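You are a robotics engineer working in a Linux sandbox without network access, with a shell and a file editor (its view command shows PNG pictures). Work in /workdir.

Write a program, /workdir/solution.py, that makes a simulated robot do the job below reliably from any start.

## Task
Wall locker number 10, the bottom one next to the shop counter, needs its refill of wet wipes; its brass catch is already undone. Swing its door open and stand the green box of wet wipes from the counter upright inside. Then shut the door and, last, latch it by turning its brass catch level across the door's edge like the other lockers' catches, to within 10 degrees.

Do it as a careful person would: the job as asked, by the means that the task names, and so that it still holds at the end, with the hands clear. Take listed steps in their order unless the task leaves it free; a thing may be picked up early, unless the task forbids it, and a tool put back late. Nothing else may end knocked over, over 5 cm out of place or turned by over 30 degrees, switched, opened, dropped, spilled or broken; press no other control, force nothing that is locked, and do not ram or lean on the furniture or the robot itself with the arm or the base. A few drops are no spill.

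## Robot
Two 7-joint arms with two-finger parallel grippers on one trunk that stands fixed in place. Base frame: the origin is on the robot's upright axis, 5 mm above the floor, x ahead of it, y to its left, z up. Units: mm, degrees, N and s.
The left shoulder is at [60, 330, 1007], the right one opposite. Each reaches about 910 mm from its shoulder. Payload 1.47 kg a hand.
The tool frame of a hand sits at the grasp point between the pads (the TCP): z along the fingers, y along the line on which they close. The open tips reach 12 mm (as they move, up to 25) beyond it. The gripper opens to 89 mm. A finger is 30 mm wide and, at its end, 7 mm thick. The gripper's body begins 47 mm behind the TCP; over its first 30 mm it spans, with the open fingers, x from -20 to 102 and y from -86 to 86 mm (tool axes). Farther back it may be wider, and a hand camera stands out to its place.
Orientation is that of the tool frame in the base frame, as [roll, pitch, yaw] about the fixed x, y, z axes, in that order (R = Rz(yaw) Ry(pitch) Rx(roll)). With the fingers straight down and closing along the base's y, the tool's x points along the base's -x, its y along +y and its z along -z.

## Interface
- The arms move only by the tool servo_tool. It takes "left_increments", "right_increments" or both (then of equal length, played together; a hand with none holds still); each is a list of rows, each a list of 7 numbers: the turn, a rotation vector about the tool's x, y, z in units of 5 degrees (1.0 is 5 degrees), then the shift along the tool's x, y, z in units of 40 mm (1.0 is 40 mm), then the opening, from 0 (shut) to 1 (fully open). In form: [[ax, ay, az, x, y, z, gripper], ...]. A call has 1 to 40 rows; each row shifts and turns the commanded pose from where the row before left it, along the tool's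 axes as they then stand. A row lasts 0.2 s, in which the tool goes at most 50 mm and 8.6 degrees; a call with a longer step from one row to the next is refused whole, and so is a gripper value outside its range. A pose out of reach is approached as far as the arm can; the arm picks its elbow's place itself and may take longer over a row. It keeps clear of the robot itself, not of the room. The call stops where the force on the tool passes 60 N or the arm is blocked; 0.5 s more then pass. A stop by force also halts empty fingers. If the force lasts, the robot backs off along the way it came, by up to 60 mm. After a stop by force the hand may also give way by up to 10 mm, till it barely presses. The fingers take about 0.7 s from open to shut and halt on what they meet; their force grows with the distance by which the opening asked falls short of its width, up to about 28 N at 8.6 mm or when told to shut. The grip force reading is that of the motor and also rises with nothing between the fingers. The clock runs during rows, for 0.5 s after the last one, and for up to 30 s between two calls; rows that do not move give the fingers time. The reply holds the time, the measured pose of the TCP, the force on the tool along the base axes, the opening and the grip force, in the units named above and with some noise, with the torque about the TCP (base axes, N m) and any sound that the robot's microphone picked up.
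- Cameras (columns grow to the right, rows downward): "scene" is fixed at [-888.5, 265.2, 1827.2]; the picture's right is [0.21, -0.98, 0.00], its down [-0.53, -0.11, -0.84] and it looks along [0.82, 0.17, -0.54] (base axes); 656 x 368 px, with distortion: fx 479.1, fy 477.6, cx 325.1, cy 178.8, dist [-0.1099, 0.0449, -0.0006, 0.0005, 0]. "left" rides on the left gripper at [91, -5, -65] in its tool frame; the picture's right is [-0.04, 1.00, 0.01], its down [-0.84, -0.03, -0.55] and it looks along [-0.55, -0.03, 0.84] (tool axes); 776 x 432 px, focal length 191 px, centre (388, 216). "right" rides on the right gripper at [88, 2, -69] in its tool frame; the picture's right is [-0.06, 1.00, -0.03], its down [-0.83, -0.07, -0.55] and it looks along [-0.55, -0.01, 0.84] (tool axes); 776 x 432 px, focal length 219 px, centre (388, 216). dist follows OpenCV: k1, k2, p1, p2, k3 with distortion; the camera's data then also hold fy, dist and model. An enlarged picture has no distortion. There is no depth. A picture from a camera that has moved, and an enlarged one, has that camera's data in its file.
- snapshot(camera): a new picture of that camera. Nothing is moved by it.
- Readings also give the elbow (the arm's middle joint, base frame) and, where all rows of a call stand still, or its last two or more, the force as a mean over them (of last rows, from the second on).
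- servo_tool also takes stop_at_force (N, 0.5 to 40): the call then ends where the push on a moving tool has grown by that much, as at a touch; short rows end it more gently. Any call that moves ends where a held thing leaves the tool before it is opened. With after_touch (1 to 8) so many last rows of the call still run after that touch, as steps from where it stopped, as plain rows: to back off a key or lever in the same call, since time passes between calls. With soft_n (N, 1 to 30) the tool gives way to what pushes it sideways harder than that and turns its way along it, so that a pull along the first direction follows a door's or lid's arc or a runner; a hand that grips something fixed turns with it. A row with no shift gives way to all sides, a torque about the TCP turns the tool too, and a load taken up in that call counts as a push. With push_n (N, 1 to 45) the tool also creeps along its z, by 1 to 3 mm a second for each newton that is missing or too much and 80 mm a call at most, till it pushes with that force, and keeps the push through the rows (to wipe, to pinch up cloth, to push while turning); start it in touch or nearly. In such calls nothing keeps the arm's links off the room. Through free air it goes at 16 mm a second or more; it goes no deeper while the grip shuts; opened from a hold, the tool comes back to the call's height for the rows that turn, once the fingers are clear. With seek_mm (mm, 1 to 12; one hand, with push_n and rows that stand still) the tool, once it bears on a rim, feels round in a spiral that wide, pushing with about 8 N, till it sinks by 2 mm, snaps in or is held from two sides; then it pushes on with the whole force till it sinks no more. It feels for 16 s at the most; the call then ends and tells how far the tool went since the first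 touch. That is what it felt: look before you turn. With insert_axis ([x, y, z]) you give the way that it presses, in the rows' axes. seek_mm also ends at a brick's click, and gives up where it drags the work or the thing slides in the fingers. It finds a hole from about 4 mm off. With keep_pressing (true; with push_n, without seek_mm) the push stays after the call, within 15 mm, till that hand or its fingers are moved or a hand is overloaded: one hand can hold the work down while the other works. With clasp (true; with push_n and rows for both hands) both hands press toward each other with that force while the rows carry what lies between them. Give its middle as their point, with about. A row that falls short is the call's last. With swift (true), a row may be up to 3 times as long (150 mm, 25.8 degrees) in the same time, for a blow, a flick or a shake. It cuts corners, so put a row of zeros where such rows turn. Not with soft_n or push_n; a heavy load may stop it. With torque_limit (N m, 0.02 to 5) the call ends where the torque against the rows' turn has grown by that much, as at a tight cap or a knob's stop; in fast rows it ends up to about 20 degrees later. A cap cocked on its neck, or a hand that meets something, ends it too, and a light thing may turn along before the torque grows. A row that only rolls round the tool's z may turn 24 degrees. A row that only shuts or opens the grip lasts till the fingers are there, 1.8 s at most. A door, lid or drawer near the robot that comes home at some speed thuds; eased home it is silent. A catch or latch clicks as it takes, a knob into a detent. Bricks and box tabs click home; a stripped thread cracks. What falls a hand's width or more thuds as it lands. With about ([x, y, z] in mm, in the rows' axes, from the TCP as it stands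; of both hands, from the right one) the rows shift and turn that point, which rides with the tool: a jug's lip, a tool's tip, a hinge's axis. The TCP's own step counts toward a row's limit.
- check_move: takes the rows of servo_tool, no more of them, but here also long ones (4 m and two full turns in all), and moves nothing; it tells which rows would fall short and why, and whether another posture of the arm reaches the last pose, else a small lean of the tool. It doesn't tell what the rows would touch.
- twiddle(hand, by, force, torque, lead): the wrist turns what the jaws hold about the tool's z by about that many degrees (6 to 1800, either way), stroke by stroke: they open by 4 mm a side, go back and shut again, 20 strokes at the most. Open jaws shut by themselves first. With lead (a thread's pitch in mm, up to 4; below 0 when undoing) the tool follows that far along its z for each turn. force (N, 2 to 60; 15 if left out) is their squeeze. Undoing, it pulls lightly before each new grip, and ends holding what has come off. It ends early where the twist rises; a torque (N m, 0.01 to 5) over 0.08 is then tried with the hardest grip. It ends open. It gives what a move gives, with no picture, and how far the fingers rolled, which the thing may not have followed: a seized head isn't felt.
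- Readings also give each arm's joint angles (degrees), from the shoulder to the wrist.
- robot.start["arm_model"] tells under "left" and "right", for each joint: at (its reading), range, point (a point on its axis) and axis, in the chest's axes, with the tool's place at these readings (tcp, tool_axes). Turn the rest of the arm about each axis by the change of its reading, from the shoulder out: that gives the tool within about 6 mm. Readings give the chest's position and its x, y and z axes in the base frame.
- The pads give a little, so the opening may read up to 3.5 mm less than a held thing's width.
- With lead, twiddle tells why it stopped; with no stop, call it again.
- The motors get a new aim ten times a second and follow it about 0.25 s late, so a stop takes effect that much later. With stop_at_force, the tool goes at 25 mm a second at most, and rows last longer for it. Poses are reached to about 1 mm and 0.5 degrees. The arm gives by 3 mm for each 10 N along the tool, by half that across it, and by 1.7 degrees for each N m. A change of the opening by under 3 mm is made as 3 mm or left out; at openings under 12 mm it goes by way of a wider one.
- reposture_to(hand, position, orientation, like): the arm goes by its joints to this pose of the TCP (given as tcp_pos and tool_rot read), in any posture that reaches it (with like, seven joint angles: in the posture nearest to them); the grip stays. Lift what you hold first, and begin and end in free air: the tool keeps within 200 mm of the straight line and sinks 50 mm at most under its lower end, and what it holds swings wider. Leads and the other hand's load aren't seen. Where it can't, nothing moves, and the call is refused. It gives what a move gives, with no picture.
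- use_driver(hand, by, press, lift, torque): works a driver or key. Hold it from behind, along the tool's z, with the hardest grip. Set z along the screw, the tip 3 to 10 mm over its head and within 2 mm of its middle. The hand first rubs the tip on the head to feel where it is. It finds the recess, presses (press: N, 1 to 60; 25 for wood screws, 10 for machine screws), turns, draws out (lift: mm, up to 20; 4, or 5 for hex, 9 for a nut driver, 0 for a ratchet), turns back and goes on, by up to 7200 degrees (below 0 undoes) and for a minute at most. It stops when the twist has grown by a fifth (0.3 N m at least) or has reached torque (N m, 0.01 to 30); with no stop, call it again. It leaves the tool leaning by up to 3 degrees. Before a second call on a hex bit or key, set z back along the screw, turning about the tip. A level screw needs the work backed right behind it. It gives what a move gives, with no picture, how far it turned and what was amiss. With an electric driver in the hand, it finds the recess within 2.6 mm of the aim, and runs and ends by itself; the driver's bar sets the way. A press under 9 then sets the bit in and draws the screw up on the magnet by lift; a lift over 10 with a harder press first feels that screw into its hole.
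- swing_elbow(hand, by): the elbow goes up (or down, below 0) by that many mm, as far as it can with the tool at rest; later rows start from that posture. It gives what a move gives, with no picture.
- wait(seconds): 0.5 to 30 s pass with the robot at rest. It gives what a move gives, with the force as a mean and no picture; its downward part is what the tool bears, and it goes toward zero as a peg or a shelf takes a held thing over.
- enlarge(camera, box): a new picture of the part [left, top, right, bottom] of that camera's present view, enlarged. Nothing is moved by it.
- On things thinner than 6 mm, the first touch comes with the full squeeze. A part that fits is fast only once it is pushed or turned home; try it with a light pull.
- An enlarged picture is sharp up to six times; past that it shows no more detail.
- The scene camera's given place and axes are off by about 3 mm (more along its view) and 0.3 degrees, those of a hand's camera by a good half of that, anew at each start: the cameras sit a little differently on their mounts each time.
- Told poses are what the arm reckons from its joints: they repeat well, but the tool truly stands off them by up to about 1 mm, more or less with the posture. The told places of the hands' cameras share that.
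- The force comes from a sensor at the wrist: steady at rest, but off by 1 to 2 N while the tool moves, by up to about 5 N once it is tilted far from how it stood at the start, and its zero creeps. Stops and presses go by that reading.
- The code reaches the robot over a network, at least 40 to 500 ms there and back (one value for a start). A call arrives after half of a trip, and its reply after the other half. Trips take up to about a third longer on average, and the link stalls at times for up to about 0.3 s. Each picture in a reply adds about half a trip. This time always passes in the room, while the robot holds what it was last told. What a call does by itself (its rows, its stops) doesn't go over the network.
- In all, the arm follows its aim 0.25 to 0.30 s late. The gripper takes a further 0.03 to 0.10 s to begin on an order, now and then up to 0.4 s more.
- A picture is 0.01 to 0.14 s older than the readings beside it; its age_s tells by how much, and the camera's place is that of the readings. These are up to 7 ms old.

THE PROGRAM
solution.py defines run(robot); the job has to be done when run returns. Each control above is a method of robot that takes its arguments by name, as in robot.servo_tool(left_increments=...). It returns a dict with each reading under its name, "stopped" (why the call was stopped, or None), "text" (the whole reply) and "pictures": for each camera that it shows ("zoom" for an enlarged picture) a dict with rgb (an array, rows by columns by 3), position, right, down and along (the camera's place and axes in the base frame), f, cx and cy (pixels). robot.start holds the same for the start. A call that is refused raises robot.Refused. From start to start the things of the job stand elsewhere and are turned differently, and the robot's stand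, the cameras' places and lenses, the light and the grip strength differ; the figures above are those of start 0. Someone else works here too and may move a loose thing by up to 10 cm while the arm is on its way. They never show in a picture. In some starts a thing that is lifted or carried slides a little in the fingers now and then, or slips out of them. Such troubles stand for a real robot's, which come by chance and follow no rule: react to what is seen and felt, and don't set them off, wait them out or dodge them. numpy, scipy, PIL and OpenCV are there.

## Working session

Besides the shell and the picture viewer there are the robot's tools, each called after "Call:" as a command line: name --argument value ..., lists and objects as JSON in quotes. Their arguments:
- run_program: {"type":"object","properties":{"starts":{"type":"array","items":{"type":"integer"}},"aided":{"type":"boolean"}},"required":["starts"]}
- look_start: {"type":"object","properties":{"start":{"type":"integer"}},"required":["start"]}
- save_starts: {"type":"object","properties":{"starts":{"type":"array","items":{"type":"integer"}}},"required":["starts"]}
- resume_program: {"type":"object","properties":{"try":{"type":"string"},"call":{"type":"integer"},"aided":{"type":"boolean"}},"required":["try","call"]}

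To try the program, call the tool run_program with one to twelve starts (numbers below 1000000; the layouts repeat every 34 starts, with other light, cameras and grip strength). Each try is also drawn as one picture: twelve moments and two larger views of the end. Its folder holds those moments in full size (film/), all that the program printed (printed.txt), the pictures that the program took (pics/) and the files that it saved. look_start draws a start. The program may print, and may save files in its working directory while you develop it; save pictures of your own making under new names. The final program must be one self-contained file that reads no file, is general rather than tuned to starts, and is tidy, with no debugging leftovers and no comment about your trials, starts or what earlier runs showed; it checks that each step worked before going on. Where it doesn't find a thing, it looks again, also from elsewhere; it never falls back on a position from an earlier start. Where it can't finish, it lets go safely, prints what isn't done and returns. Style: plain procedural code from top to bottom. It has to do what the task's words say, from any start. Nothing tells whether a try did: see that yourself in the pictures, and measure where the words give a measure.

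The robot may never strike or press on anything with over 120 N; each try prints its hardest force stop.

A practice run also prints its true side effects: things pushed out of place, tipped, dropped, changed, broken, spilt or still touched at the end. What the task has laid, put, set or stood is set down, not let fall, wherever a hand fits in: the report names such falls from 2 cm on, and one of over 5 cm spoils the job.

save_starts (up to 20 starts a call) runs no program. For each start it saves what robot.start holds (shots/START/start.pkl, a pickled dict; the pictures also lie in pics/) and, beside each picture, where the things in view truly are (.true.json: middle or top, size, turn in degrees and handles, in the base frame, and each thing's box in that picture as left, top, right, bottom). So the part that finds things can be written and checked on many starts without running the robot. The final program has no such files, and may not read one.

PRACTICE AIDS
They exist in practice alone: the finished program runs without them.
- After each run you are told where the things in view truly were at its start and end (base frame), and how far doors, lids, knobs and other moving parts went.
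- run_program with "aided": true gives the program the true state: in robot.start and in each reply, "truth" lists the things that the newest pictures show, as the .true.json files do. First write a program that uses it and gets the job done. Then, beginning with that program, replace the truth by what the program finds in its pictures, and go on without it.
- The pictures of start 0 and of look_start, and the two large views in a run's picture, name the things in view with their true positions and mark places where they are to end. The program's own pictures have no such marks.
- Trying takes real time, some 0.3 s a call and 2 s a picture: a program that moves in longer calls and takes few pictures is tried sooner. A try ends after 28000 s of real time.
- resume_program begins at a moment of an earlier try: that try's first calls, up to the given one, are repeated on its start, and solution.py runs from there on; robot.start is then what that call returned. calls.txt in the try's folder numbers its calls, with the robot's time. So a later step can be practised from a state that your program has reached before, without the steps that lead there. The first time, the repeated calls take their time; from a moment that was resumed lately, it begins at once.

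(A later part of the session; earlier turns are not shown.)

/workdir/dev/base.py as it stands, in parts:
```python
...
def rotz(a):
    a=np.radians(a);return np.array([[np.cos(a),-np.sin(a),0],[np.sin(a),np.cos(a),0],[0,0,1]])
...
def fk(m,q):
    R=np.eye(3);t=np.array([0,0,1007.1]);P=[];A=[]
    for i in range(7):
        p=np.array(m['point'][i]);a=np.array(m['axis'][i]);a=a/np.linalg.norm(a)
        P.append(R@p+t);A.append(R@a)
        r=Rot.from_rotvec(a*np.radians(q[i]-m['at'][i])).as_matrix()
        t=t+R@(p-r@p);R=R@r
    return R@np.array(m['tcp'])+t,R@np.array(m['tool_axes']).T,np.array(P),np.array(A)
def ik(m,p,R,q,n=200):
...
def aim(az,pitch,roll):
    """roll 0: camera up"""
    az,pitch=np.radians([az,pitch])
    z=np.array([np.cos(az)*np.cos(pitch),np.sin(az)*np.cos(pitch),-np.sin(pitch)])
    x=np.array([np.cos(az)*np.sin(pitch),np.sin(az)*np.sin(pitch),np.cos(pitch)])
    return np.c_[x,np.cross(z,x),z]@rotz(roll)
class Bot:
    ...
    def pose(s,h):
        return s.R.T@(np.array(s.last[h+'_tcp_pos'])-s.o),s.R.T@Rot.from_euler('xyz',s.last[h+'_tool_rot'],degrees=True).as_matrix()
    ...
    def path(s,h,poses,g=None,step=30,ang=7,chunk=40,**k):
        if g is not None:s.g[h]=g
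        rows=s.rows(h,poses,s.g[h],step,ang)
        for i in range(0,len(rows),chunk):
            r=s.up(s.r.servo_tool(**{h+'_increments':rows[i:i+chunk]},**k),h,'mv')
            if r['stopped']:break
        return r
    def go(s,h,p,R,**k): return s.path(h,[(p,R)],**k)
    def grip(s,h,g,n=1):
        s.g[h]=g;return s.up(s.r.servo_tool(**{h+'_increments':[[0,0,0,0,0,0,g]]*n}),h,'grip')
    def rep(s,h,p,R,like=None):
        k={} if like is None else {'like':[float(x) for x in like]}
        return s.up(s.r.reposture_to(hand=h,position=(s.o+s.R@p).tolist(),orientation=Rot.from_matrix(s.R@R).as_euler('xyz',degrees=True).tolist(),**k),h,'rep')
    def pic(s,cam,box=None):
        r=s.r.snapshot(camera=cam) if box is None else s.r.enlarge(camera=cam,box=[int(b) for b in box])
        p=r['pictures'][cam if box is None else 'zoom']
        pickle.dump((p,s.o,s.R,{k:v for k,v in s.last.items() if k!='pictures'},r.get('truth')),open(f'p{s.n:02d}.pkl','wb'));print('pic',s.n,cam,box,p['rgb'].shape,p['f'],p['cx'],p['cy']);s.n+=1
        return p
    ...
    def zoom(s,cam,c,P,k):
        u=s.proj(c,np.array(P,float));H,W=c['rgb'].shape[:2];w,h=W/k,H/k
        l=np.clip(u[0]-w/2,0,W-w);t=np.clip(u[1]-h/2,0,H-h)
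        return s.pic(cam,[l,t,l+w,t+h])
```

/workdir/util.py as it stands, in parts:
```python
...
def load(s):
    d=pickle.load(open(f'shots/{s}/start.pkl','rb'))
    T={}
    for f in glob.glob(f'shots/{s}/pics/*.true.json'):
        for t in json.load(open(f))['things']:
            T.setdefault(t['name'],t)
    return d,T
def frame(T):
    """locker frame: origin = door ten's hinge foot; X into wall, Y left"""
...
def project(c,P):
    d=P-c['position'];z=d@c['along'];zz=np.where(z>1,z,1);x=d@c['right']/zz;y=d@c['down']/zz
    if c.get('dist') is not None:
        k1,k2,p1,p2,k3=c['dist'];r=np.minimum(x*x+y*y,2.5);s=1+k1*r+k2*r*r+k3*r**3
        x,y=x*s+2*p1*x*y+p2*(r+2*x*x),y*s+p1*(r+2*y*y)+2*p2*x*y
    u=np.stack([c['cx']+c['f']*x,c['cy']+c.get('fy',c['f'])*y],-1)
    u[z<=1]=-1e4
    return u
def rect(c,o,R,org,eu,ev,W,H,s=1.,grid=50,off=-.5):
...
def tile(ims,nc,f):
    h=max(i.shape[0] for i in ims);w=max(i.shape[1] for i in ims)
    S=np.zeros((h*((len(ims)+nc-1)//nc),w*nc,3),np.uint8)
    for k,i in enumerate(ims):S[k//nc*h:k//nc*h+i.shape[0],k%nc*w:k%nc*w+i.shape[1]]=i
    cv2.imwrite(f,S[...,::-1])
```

View /workdir/pics/a.png

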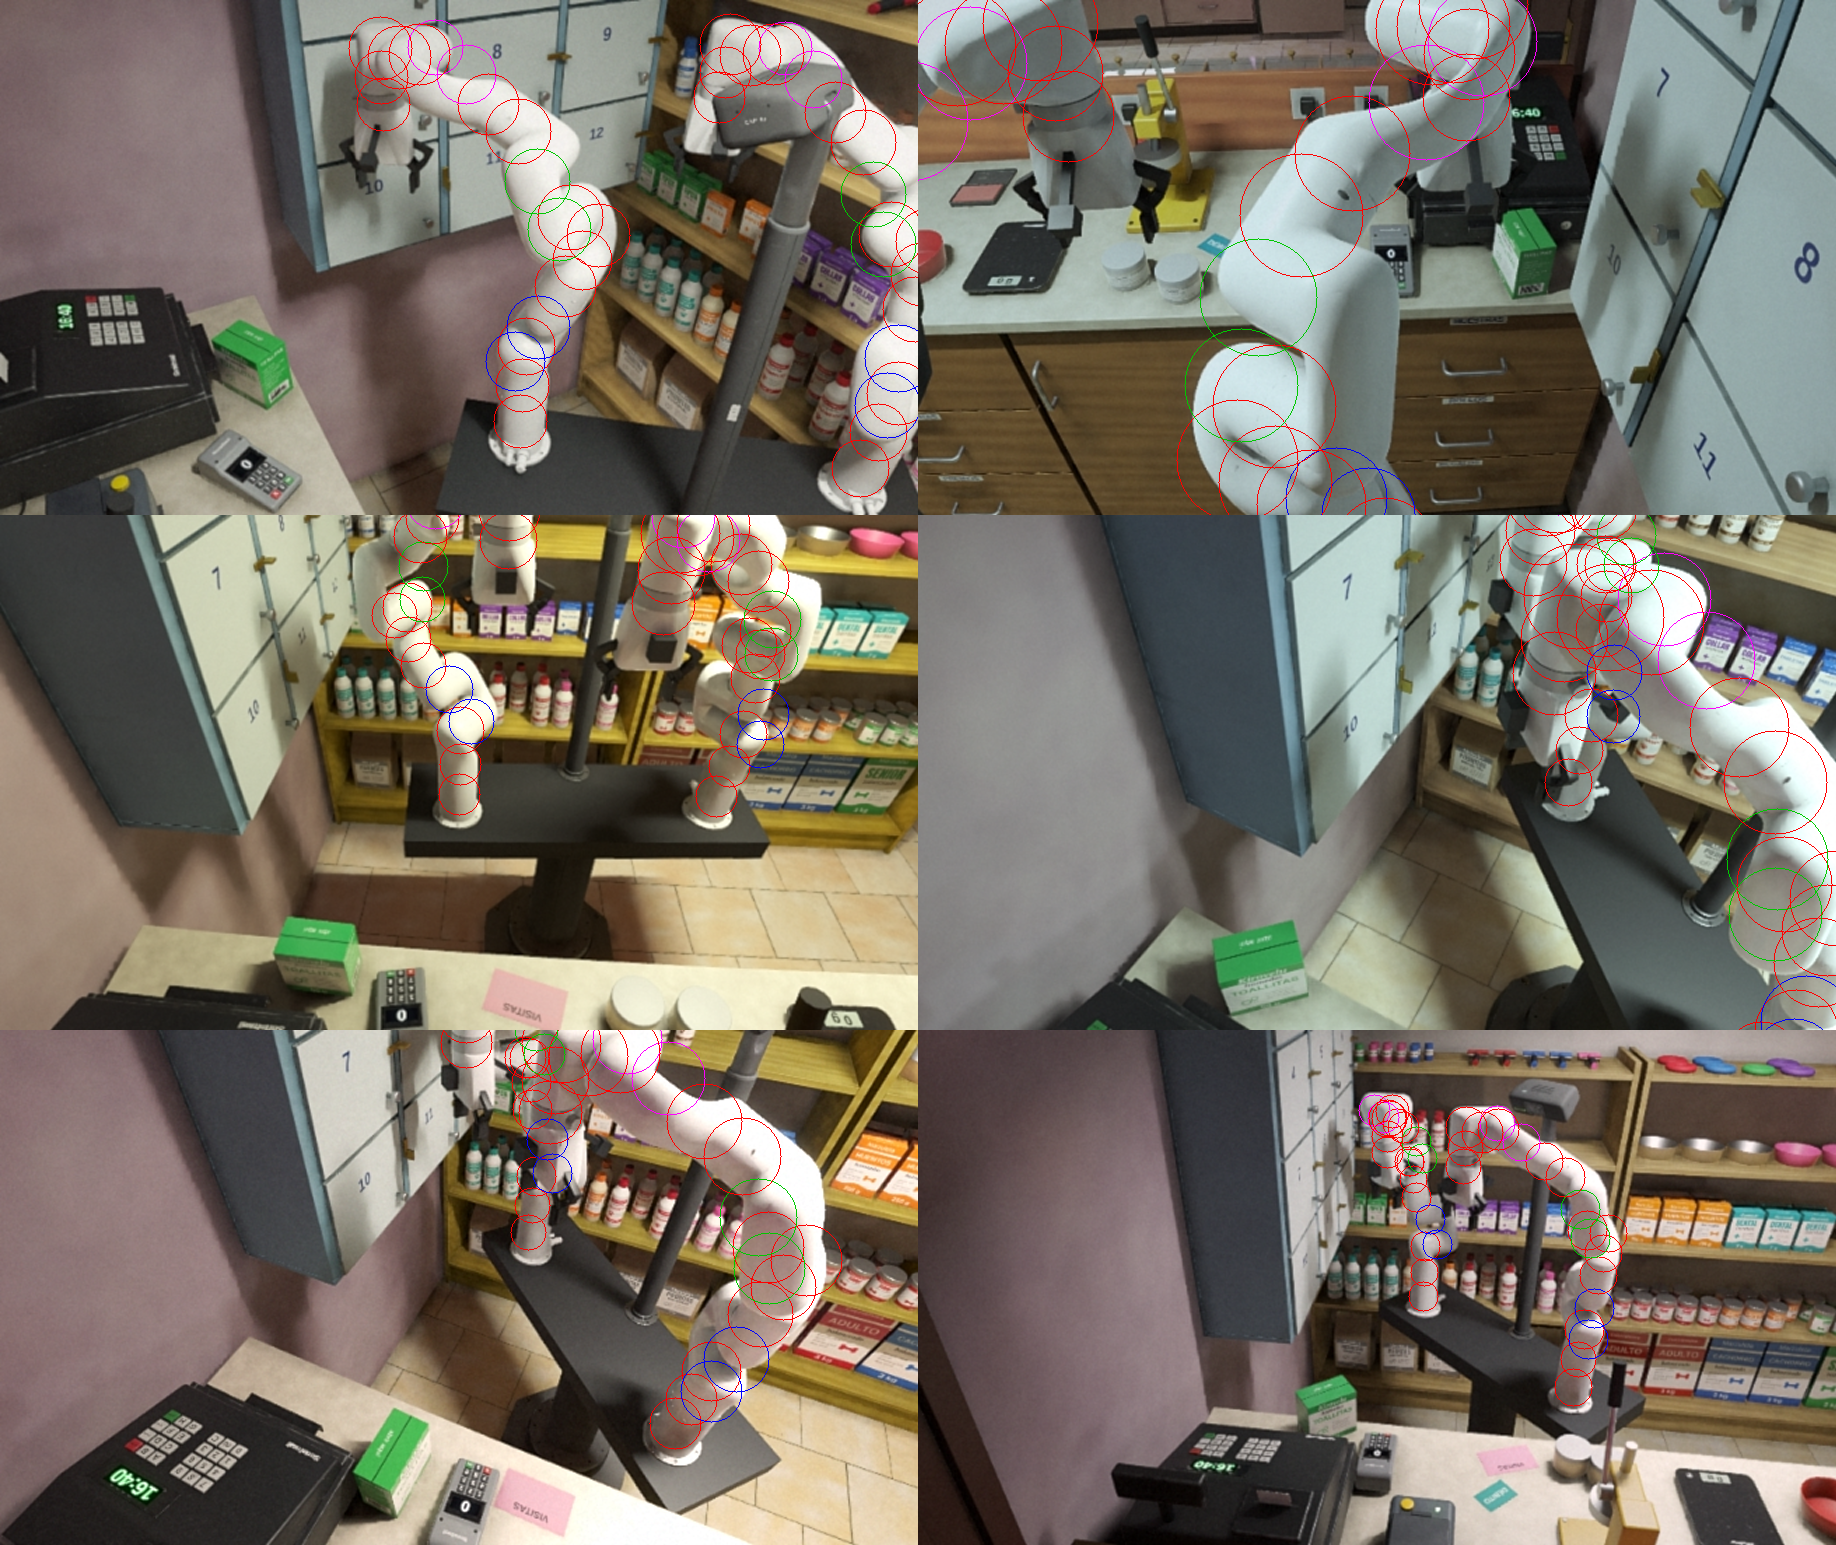

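```bash
cd /workdir; cat > dev/sph.py <<'E'
import sys;sys.path[:0]=['.','dev']
from util import *
from base import fk
def spheres(m,q,side):
    p,R,P,A=fk(m,q);sg=1 if side=='right' else -1
    S,U,E,W,F=P[1],P[2],P[3],P[5],P[6]
    n=lambda v:v/np.linalg.norm(v)
    u=n(U-S);s4=-sg*A[3]
    f=A[4]*sg;B=W-342.5*f
    z=R[:,2];K=F-97*z;s6=sg*A[5]
    s2=A[1]*sg
    out=[(S-[0,0,200],55),(S-[0,0,100],52),(S,55),(S+50*s2,55),(S+90*u+45*s2,55),(S+165*u+15*s2,55),(S+235*u,50),(E,52),(E+45*s4,52),
    (.45*E+.55*B+65*f+45*s4,52),(B+130*f+28*s4,56),(B+200*f,48),(B+270*f+35*s6,48),(W+50*s6,46),(W,50),((W+K)/2+10*z,52),(K,52),(K+50*z,46),(F,46)]
    return out,p,R
def box(im,c,lo,hi,k,o=np.zeros(3),R=np.eye(3)):
    import itertools
    V=np.array(list(itertools.product(*zip(lo,hi))),float)
    for i in range(8):
        for j in (1,2,4):
            if not i&j:
                u=project(c,o+np.linspace(V[i],V[i|j],30)@R.T)*k;u=u[abs(u).max(1)<2000]
                cv2.polylines(im,[u.astype(np.int32)],False,(0,255,255),1)
ims=[]
for s in [0,6,10,21]:
    d,T=load(s);c=d['pictures']['scene'];k=1.4;o,RR,a=frame(T)
    im=cv2.resize(c['rgb'],None,fx=k,fy=k,interpolation=cv2.INTER_CUBIC)
    for h in('left','right'):
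        sp,p,R=spheres(d['arm_model'][h],d[h+'_joint angles'],h)
        for i,(P,r) in enumerate(sp):
            u=project(c,P[None])[0]*k;cv2.circle(im,(int(u[0]),int(u[1])),int(k*r*c['f']/((P-c['position'])@c['along'])),(0,0,255) if i in(3,4) else (0,200,0) if i in (8,9) else (255,0,255) if i in (13,12) else (255,0,0),1)
    box(im,c,[-130,-440,700],[170,440,740],k)
    box(im,c,[-130,-30,740],[-70,30,1500],k)
    box(im,c,[-150,-80,1480],[0,80,1600],k)
    box(im,c,[-0.5,-860,-20],[190,24,960],k,o,RR)
    box(im,c,[-215,300,-156],[170,700,-60],k,o,RR)
    box(im,c,[-1500,-981,-1040],[190,-980,184],k,o,RR)
    ims.append(im)
tile(ims,2,'pics/a.png')
E
python3 dev/sph.py
```

```text
(no output)
```

View /workdir/pics/a.png

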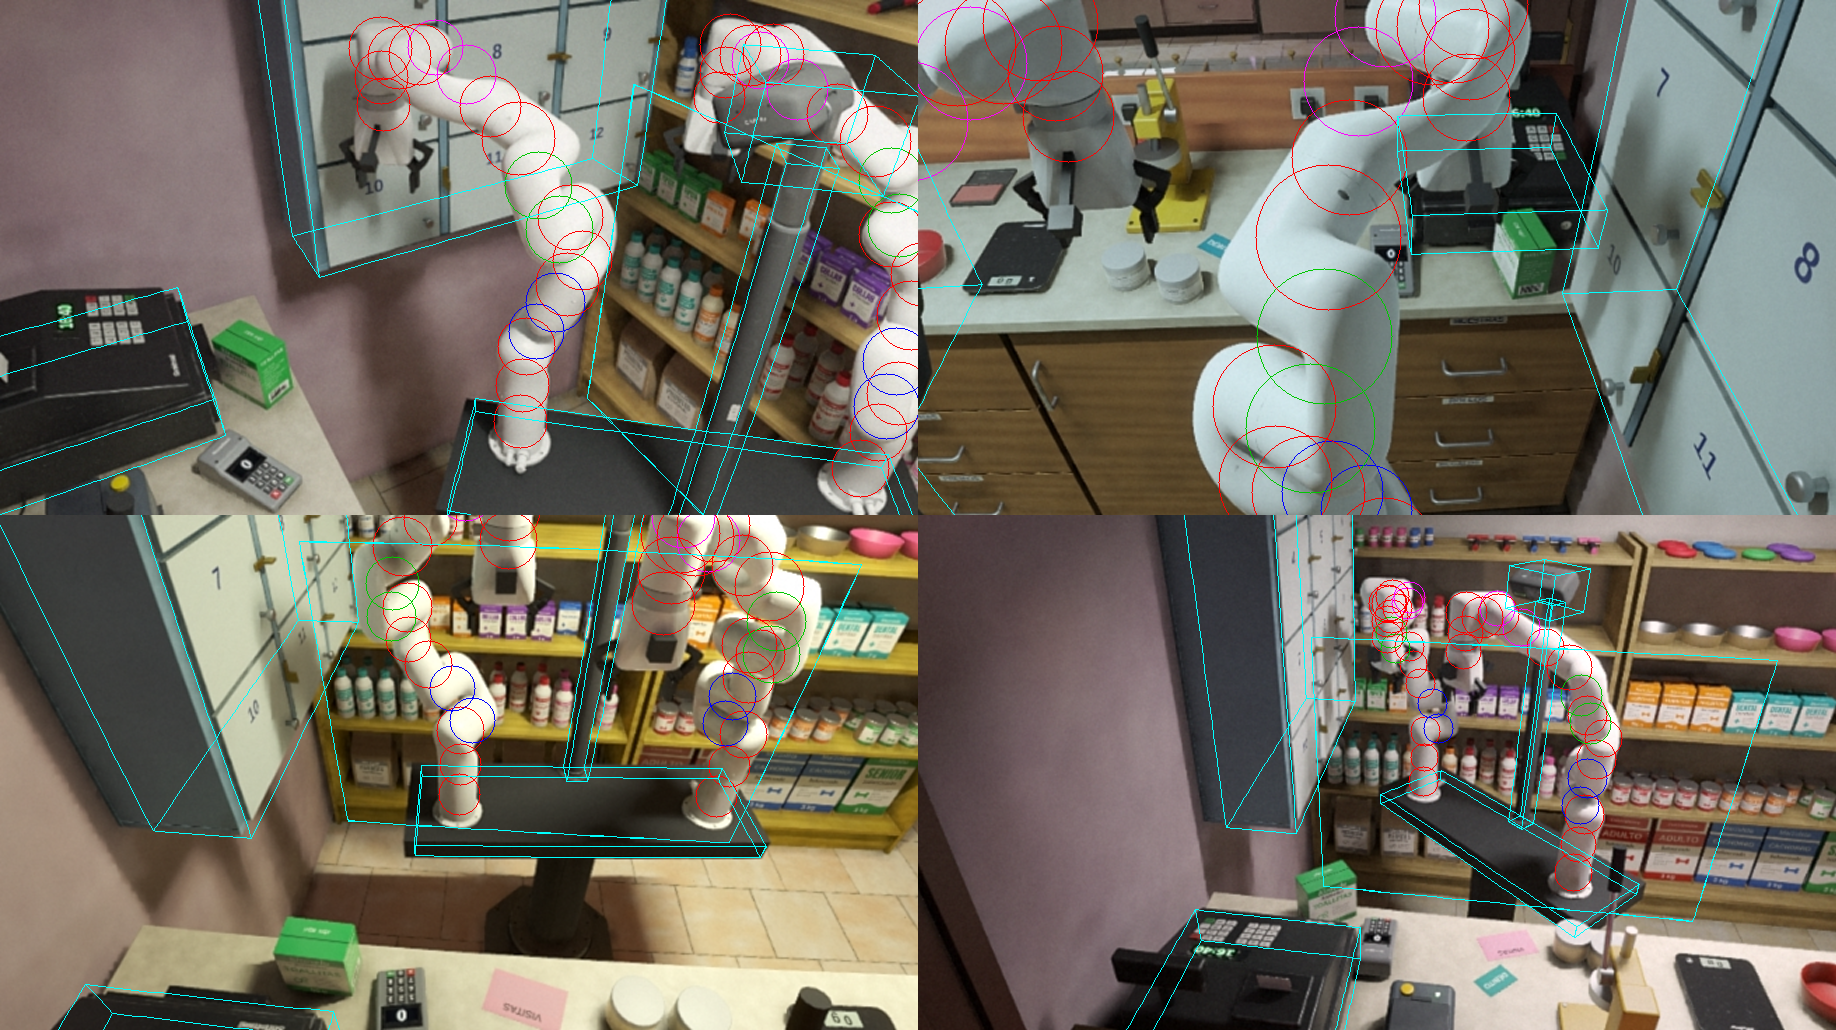

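```bash
cd /workdir; cat > dev/hs.py <<'E'
import sys;sys.path[:0]=['.','dev']
from util import *
from base import *
def hand(w):
    tip=25-13*(w/89)**2.5;y=w/2
    S=[(-48,0,-103,28),(95,0,-72,27),(66,0,-100,16),(0,0,-150,46)]
    for s in(1,-1):
        S+=[(7,s*(y+4),tip-8,9),(-7,s*(y+4),tip-8,9),(0,s*(y+8),tip-30,17),(0,s*(y+17),tip-55,20),(0,s*(48+y*.4),-68,22),(0,s*24,-76,34),(0,s*15,-115,42)]
    return np.array(S)
ims=[]
for n in (1,8,13):
    c,o,R,last,_=pickle.load(open(f'runs/005_start3/p{n:02d}.pkl','rb'));k=1.3
    im=cv2.resize(c['rgb'],None,fx=k,fy=k)
    for h in('left','right'):
        p=np.array(last[h+'_tcp_pos']);Q=Rot.from_euler('xyz',last[h+'_tool_rot'],degrees=True).as_matrix()
        for s in hand(89):
            P=p+Q@s[:3];u=project(c,P[None])[0]*k;cv2.circle(im,(int(u[0]),int(u[1])),int(k*s[3]*c['f']/((P-c['position'])@c['along'])),(255,0,0),1)
    ims.append(im)
c,o,R,last,_=pickle.load(open(f'runs/005_start3/p03.pkl','rb'))
ims.append(c['rgb'])
c,o,R,last,_=pickle.load(open(f'runs/005_start3/p04.pkl','rb'))
ims.append(rect(c,o,R,[-.5,50,500],[0,-1,0],[0,0,-1],700,550,.88))
c,o,R,last,_=pickle.load(open(f'runs/005_start3/p09.pkl','rb'))
ims.append(rect(c,o,R,[-.5,40,260],[0,-1,0],[0,0,-1],500,300,1.6,20))
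tile(ims,2,'pics/a.png')
E
python3 dev/hs.py
```

```text
(no output)
```

View /workdir/pics/a.png

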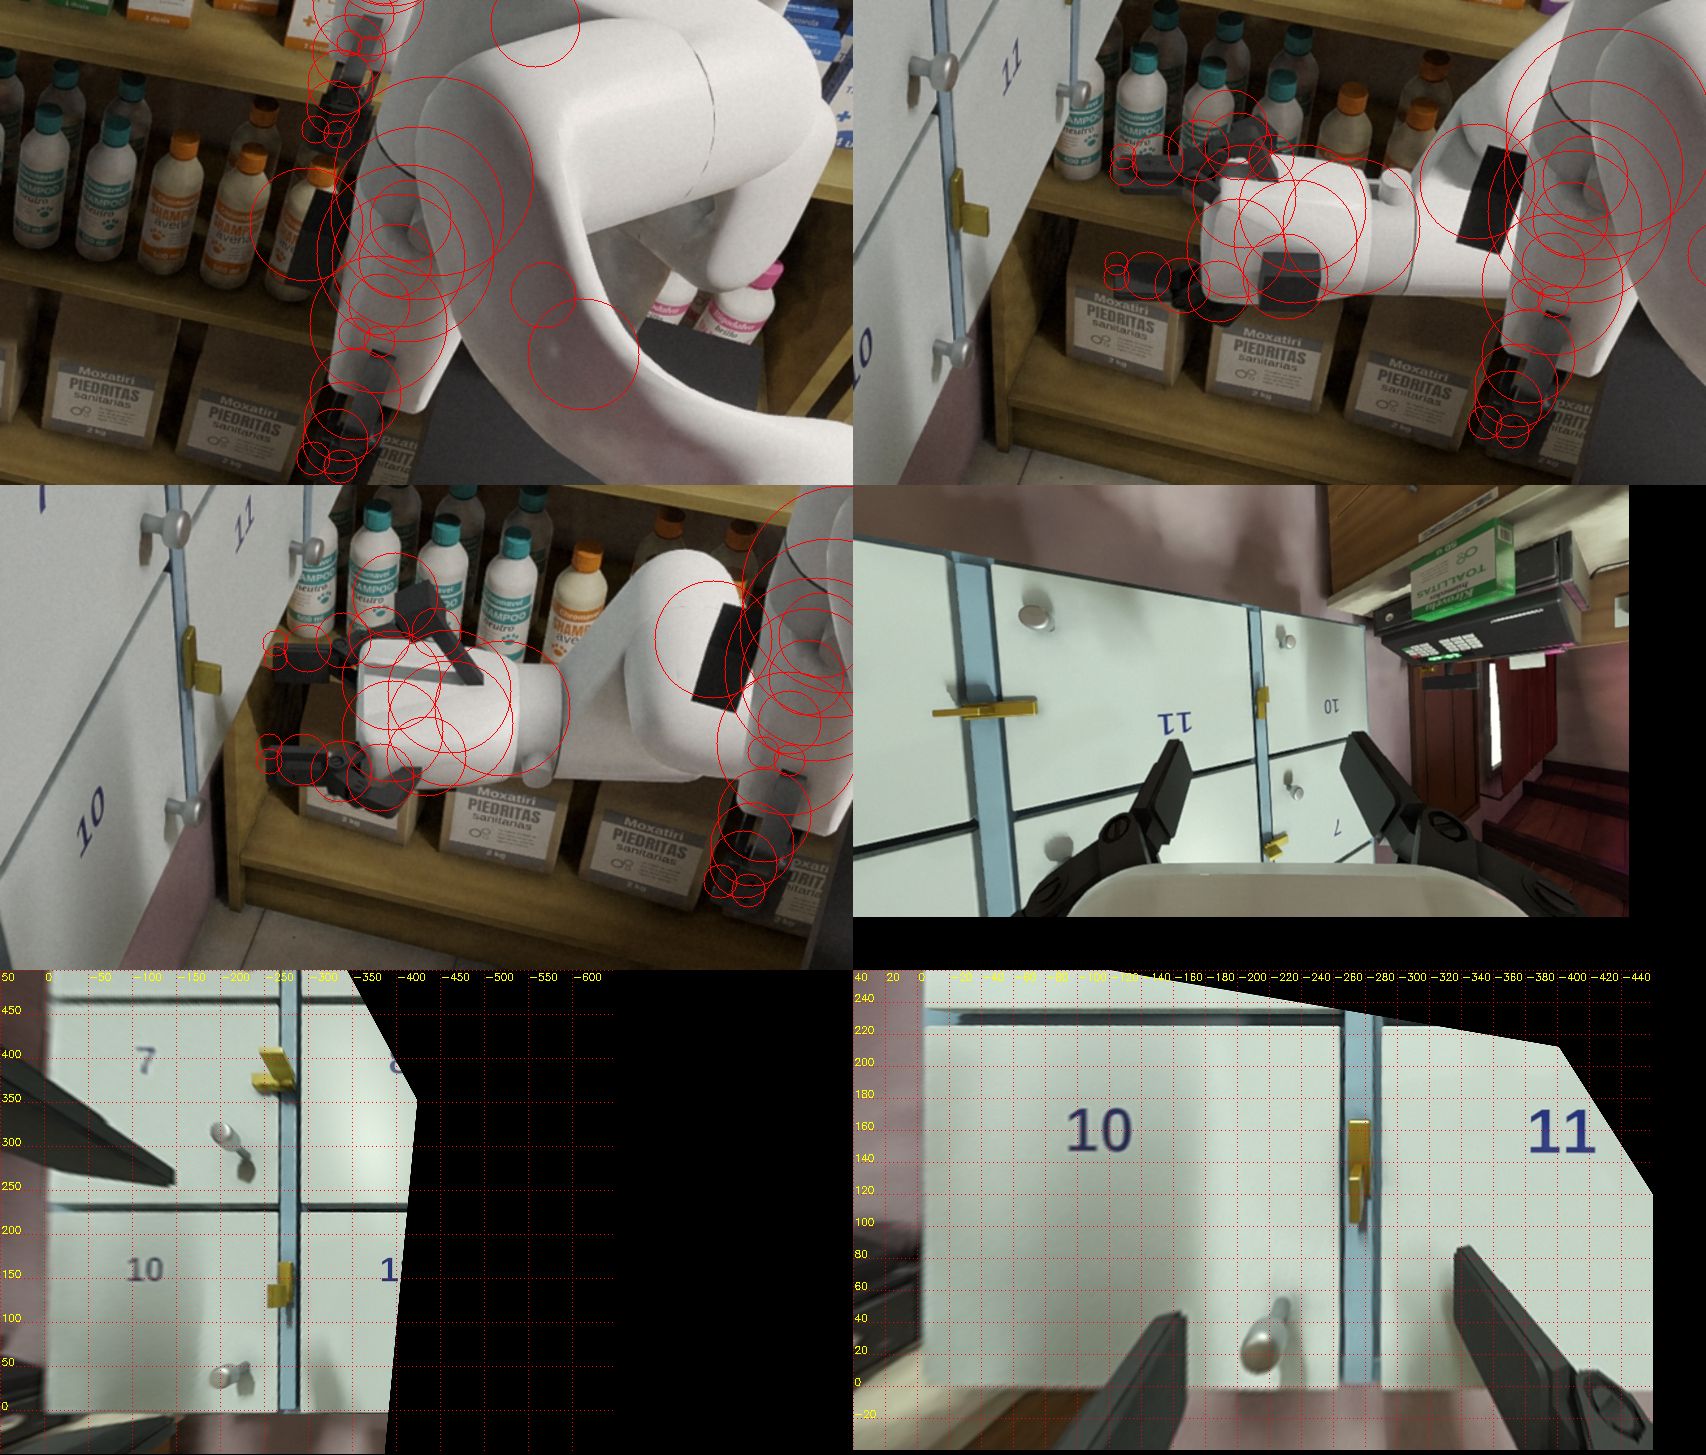

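```bash
cd /workdir; cat > dev/e2.py <<'E'
def run(robot):
    b=Bot(robot);M=robot.start['arm_model']
    def jmove(h,q):
        q0=np.array(b.last[h+'_joint angles']);n=int(np.ceil(abs(q-q0).max()/45))
        for i in range(1,n+1):
            qi=q0+(q-q0)*i/n;p,R,_,_=fk(M[h],qi);print('want',qi)
            b.rep(h,b.R.T@(p-b.o),b.R.T@R,qi)
    def kp(th,back=0):
        az=-25-th*5/88
        R=aim(az,0,90)
        return rotz(-th)@[-20.6,-228.2,50]-R[:,2]*(15+back),R
    jmove('right',np.array([0,-20,0,75,0,125,-124.]))
    h='left'
    b.grip(h,.55)
    q,ok=ik(M[h],b.o+b.R@kp(0,50)[0],b.R@kp(0)[1],QS);print(q,ok)
    jmove(h,q)
    c=b.pic(h)
    b.go(h,*kp(0),stop_at_force=8)
    b.grip(h,0,3)
    c=b.pic(h);b.zoom(h,c,[-20,-228,50],4)
    c=b.pic('scene');b.zoom('scene',c,[-20,-228,50],6)
    for t0,t1 in [(0,2),(2,6),(6,20),(20,40),(40,60),(60,75),(75,84)]:
        r=b.path(h,[kp(t) for t in np.linspace(t0,t1,6)[1:]])
        print([(t['name'],t['now']) for t in r['truth'] if 'ten' in t['name']])
        if r['stopped']:break
    c=b.pic(h);b.zoom(h,c,b.pose(h)[0],4)
    c=b.pic('scene');b.zoom('scene',c,b.pose(h)[0],5)
    b.grip(h,.6,2)
    b.go(h,*kp(84,40))
    b.pic(h);b.pic('scene')
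    h='right'
    for p,R in [([-170,-300,150.],aim(35,10,180)),([-110,-200,150.],aim(25,35,180)),([-110,-220,110.],aim(10,0,100)),([-250,-300,200.],aim(40,40,170))]:
        q,ok=ik(M[h],b.o+b.R@p,b.R@R,b.last[h+'_joint angles']);print(q,ok)
        jmove(h,q);b.pic(h)
E
python3 -c "
import sys;sys.path[:0]=['dev']
from base import *
import util
d,T=util.load(3);o,R0,a=frame(T);m=d['arm_model']['left'];print(d['left_joint angles'])
for roll in(90,-90):
  def kp(th,back=0):
        az=-25-th*5/88
        R=aim(az,0,roll)
        return rotz(-th)@[-20.6,-228.2,50]-R[:,2]*(15+back),R
  for q in ([0,-30,0,140,0,-20,90],[0,-30,0,140,0,-20,-90],d['left_joint angles']):
    for th,bk in [(0,50),(0,0),(15,0),(30,0),(45,0),(60,0),(75,0),(84,0),(84,40)]:
      p,R=kp(th,bk);q,ok=ik(m,o+R0@p,R0@R,q)
      if th in(0,45,84):print(roll,th,q,ok,((fk(m,q)[2]-o)@R0)[[3,5]].ravel())
    print()
"
```

```text
[70.6, -43.1, -20.8, 92.6, -17.7, 127.2, -136.0]
90 0 [100.8 -87.9 -70.3 158.2  22.  -61.4 174. ] True [-430.2  168.3    1.3 -335.2 -165.    58. ]
90 0 [109.1 -86.6 -73.8 148.8  18.8 -60.3 173.8] True [-392.6  145.5    5.3 -289.9 -186.1   58.2]
90 45 [ 63.6 -96.1 -52.5 177.7  46.1 -40.9 168.5] True [-625.4  193.8  -26.1 -442.5  -91.8   65.2]
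90 84 [ -1.8 -73.  -56.  168.   50.1  36.8 163. ] True [-829.7  -33.4   86.9 -492.5   63.5   72.3]
90 84 [-12.1 -73.3 -58.8 167.2  42.7  47.7 166.7] True [-838.2  -81.3   83.3 -527.8   82.2   67.5]

90 0 [ 26.4   3.1 -35.9 155.3 -30.1 -71.4 -77.5] True [-496.6 -102.3  263.4 -296.3  -81.5  -24.3]
90 0 [ 27.7  10.9 -34.1 145.9 -26.5 -69.8 -73.6] True [-464.5 -126.9  252.7 -248.8  -98.1  -23. ]
90 45 [ 14.5 -18.  -49.1 172.1 -58.9 -67.9 -80.6] True [-602.6  -39.5  262.3 -402.3  -14.7  -25.1]
90 84 [-25.3   4.6 -45.1 153.  -92.4 -94.  -66.5] False [-517.4  -42.   262.2 -441.3  153.   -19.8]
90 84 [ -59.1    4.3  -19.4  152.  -100.6  -94.   -66.8] False [-533.1  -29.5  261.5 -476.3  172.6  -20. ]

90 0 [  93.9  -10.3 -100.1  156.7  -27.3  -66.4  -89.5] True [-500.7  -45.7  259.8 -302.9  -95.8  -26.1]
90 0 [ 110.4  -22.3 -108.2  148.7  -19.4  -60.7 -102.4] True [-461.3   -6.3  238.  -264.8 -132.4  -24.3]
90 45 [  83.8   20.4 -120.2  168.3  -55.4  -92.8  -62. ] True [-516.6 -174.5  256.9 -391.5    5.9  -17.2]
90 84 [  66.5   -4.5 -136.6  152.9  -94.8  -88.7  -66.1] True [-546.1  -28.   262.2 -441.   153.4  -19.5]
90 84 [  62.5   -5.3 -140.6  151.7 -102.3  -91.8  -65.7] True [-555.9  -21.9  261.1 -475.6  173.6  -19.4]

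-90 0 [ 26.4   3.1 -35.9 155.3 -30.1 -71.4 102.5] True [-496.6 -102.3  263.4 -296.3  -81.5  -24.3]
-90 0 [ 27.7  10.9 -34.1 145.9 -26.5 -69.8 106.4] True [-464.4 -126.9  252.7 -248.8  -98.1  -23. ]
-90 45 [ 14.5 -18.  -49.1 172.1 -58.9 -67.9  99.4] True [-602.6  -39.6  262.3 -402.3  -14.8  -25.1]
-90 84 [-25.4   4.6 -45.1 153.  -92.4 -94.  113.5] False [-517.4  -42.   262.2 -441.3  152.9  -19.8]
-90 84 [ -59.1    4.3  -19.4  152.  -100.6  -94.   113.2] False [-533.1  -29.5  261.5 -476.4  172.6  -20. ]

-90 0 [ 96.6 -76.4 -74.1 159.3  15.  -58.    8.5] True [-451.1  166.4   56.1 -335.  -164.6   38.7]
-90 0 [106.  -75.2 -78.4 149.8  12.8 -57.5   8.4] True [-409.3  143.8   58.1 -289.7 -185.8   38.9]
-90 45 [ 55.5 -87.3 -55.7 180.   30.2 -34.2   4.9] False [-662.9  179.7   16.3 -442.6  -92.4   44. ]
-90 84 [  1.4 -78.7 -59.4 169.1  40.9  32.1 -10.6] True [-836.   -15.6   56.5 -493.5   61.7   64. ]
-90 84 [ -9.4 -78.6 -61.8 168.   35.6  44.   -8. ] True [-846.7  -67.4   55.3 -528.5   81.1   60.6]

-90 0 [  76.9  -77.6  -75.7  146.4 -166.8   25.6 -174. ] True [-546.2  190.4   48.6 -271.2  -27.8   57.9]
-90 0 [  87.9  -76.1  -78.8  138.2 -168.2   28.2 -173.5] True [-491.5  180.7   53.4 -225.9  -49.    58.5]
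-90 45 [  45.3  -82.   -70.   158.7 -164.5    3.9 -174. ] True [-703.1  158.4   31.9 -373.    41.4   57.9]
-90 84 [  31.5  -83.1  -76.4  141.6 -170.3  -29.5 -174. ] True [-760.4  119.9   20.3 -418.8  192.3   57.9]
-90 84 [  25.4  -83.9  -76.4  140.6 -170.7  -36.6 -173.7] True [-782.9   97.8   16.5 -453.5  212.1   58.4]
```

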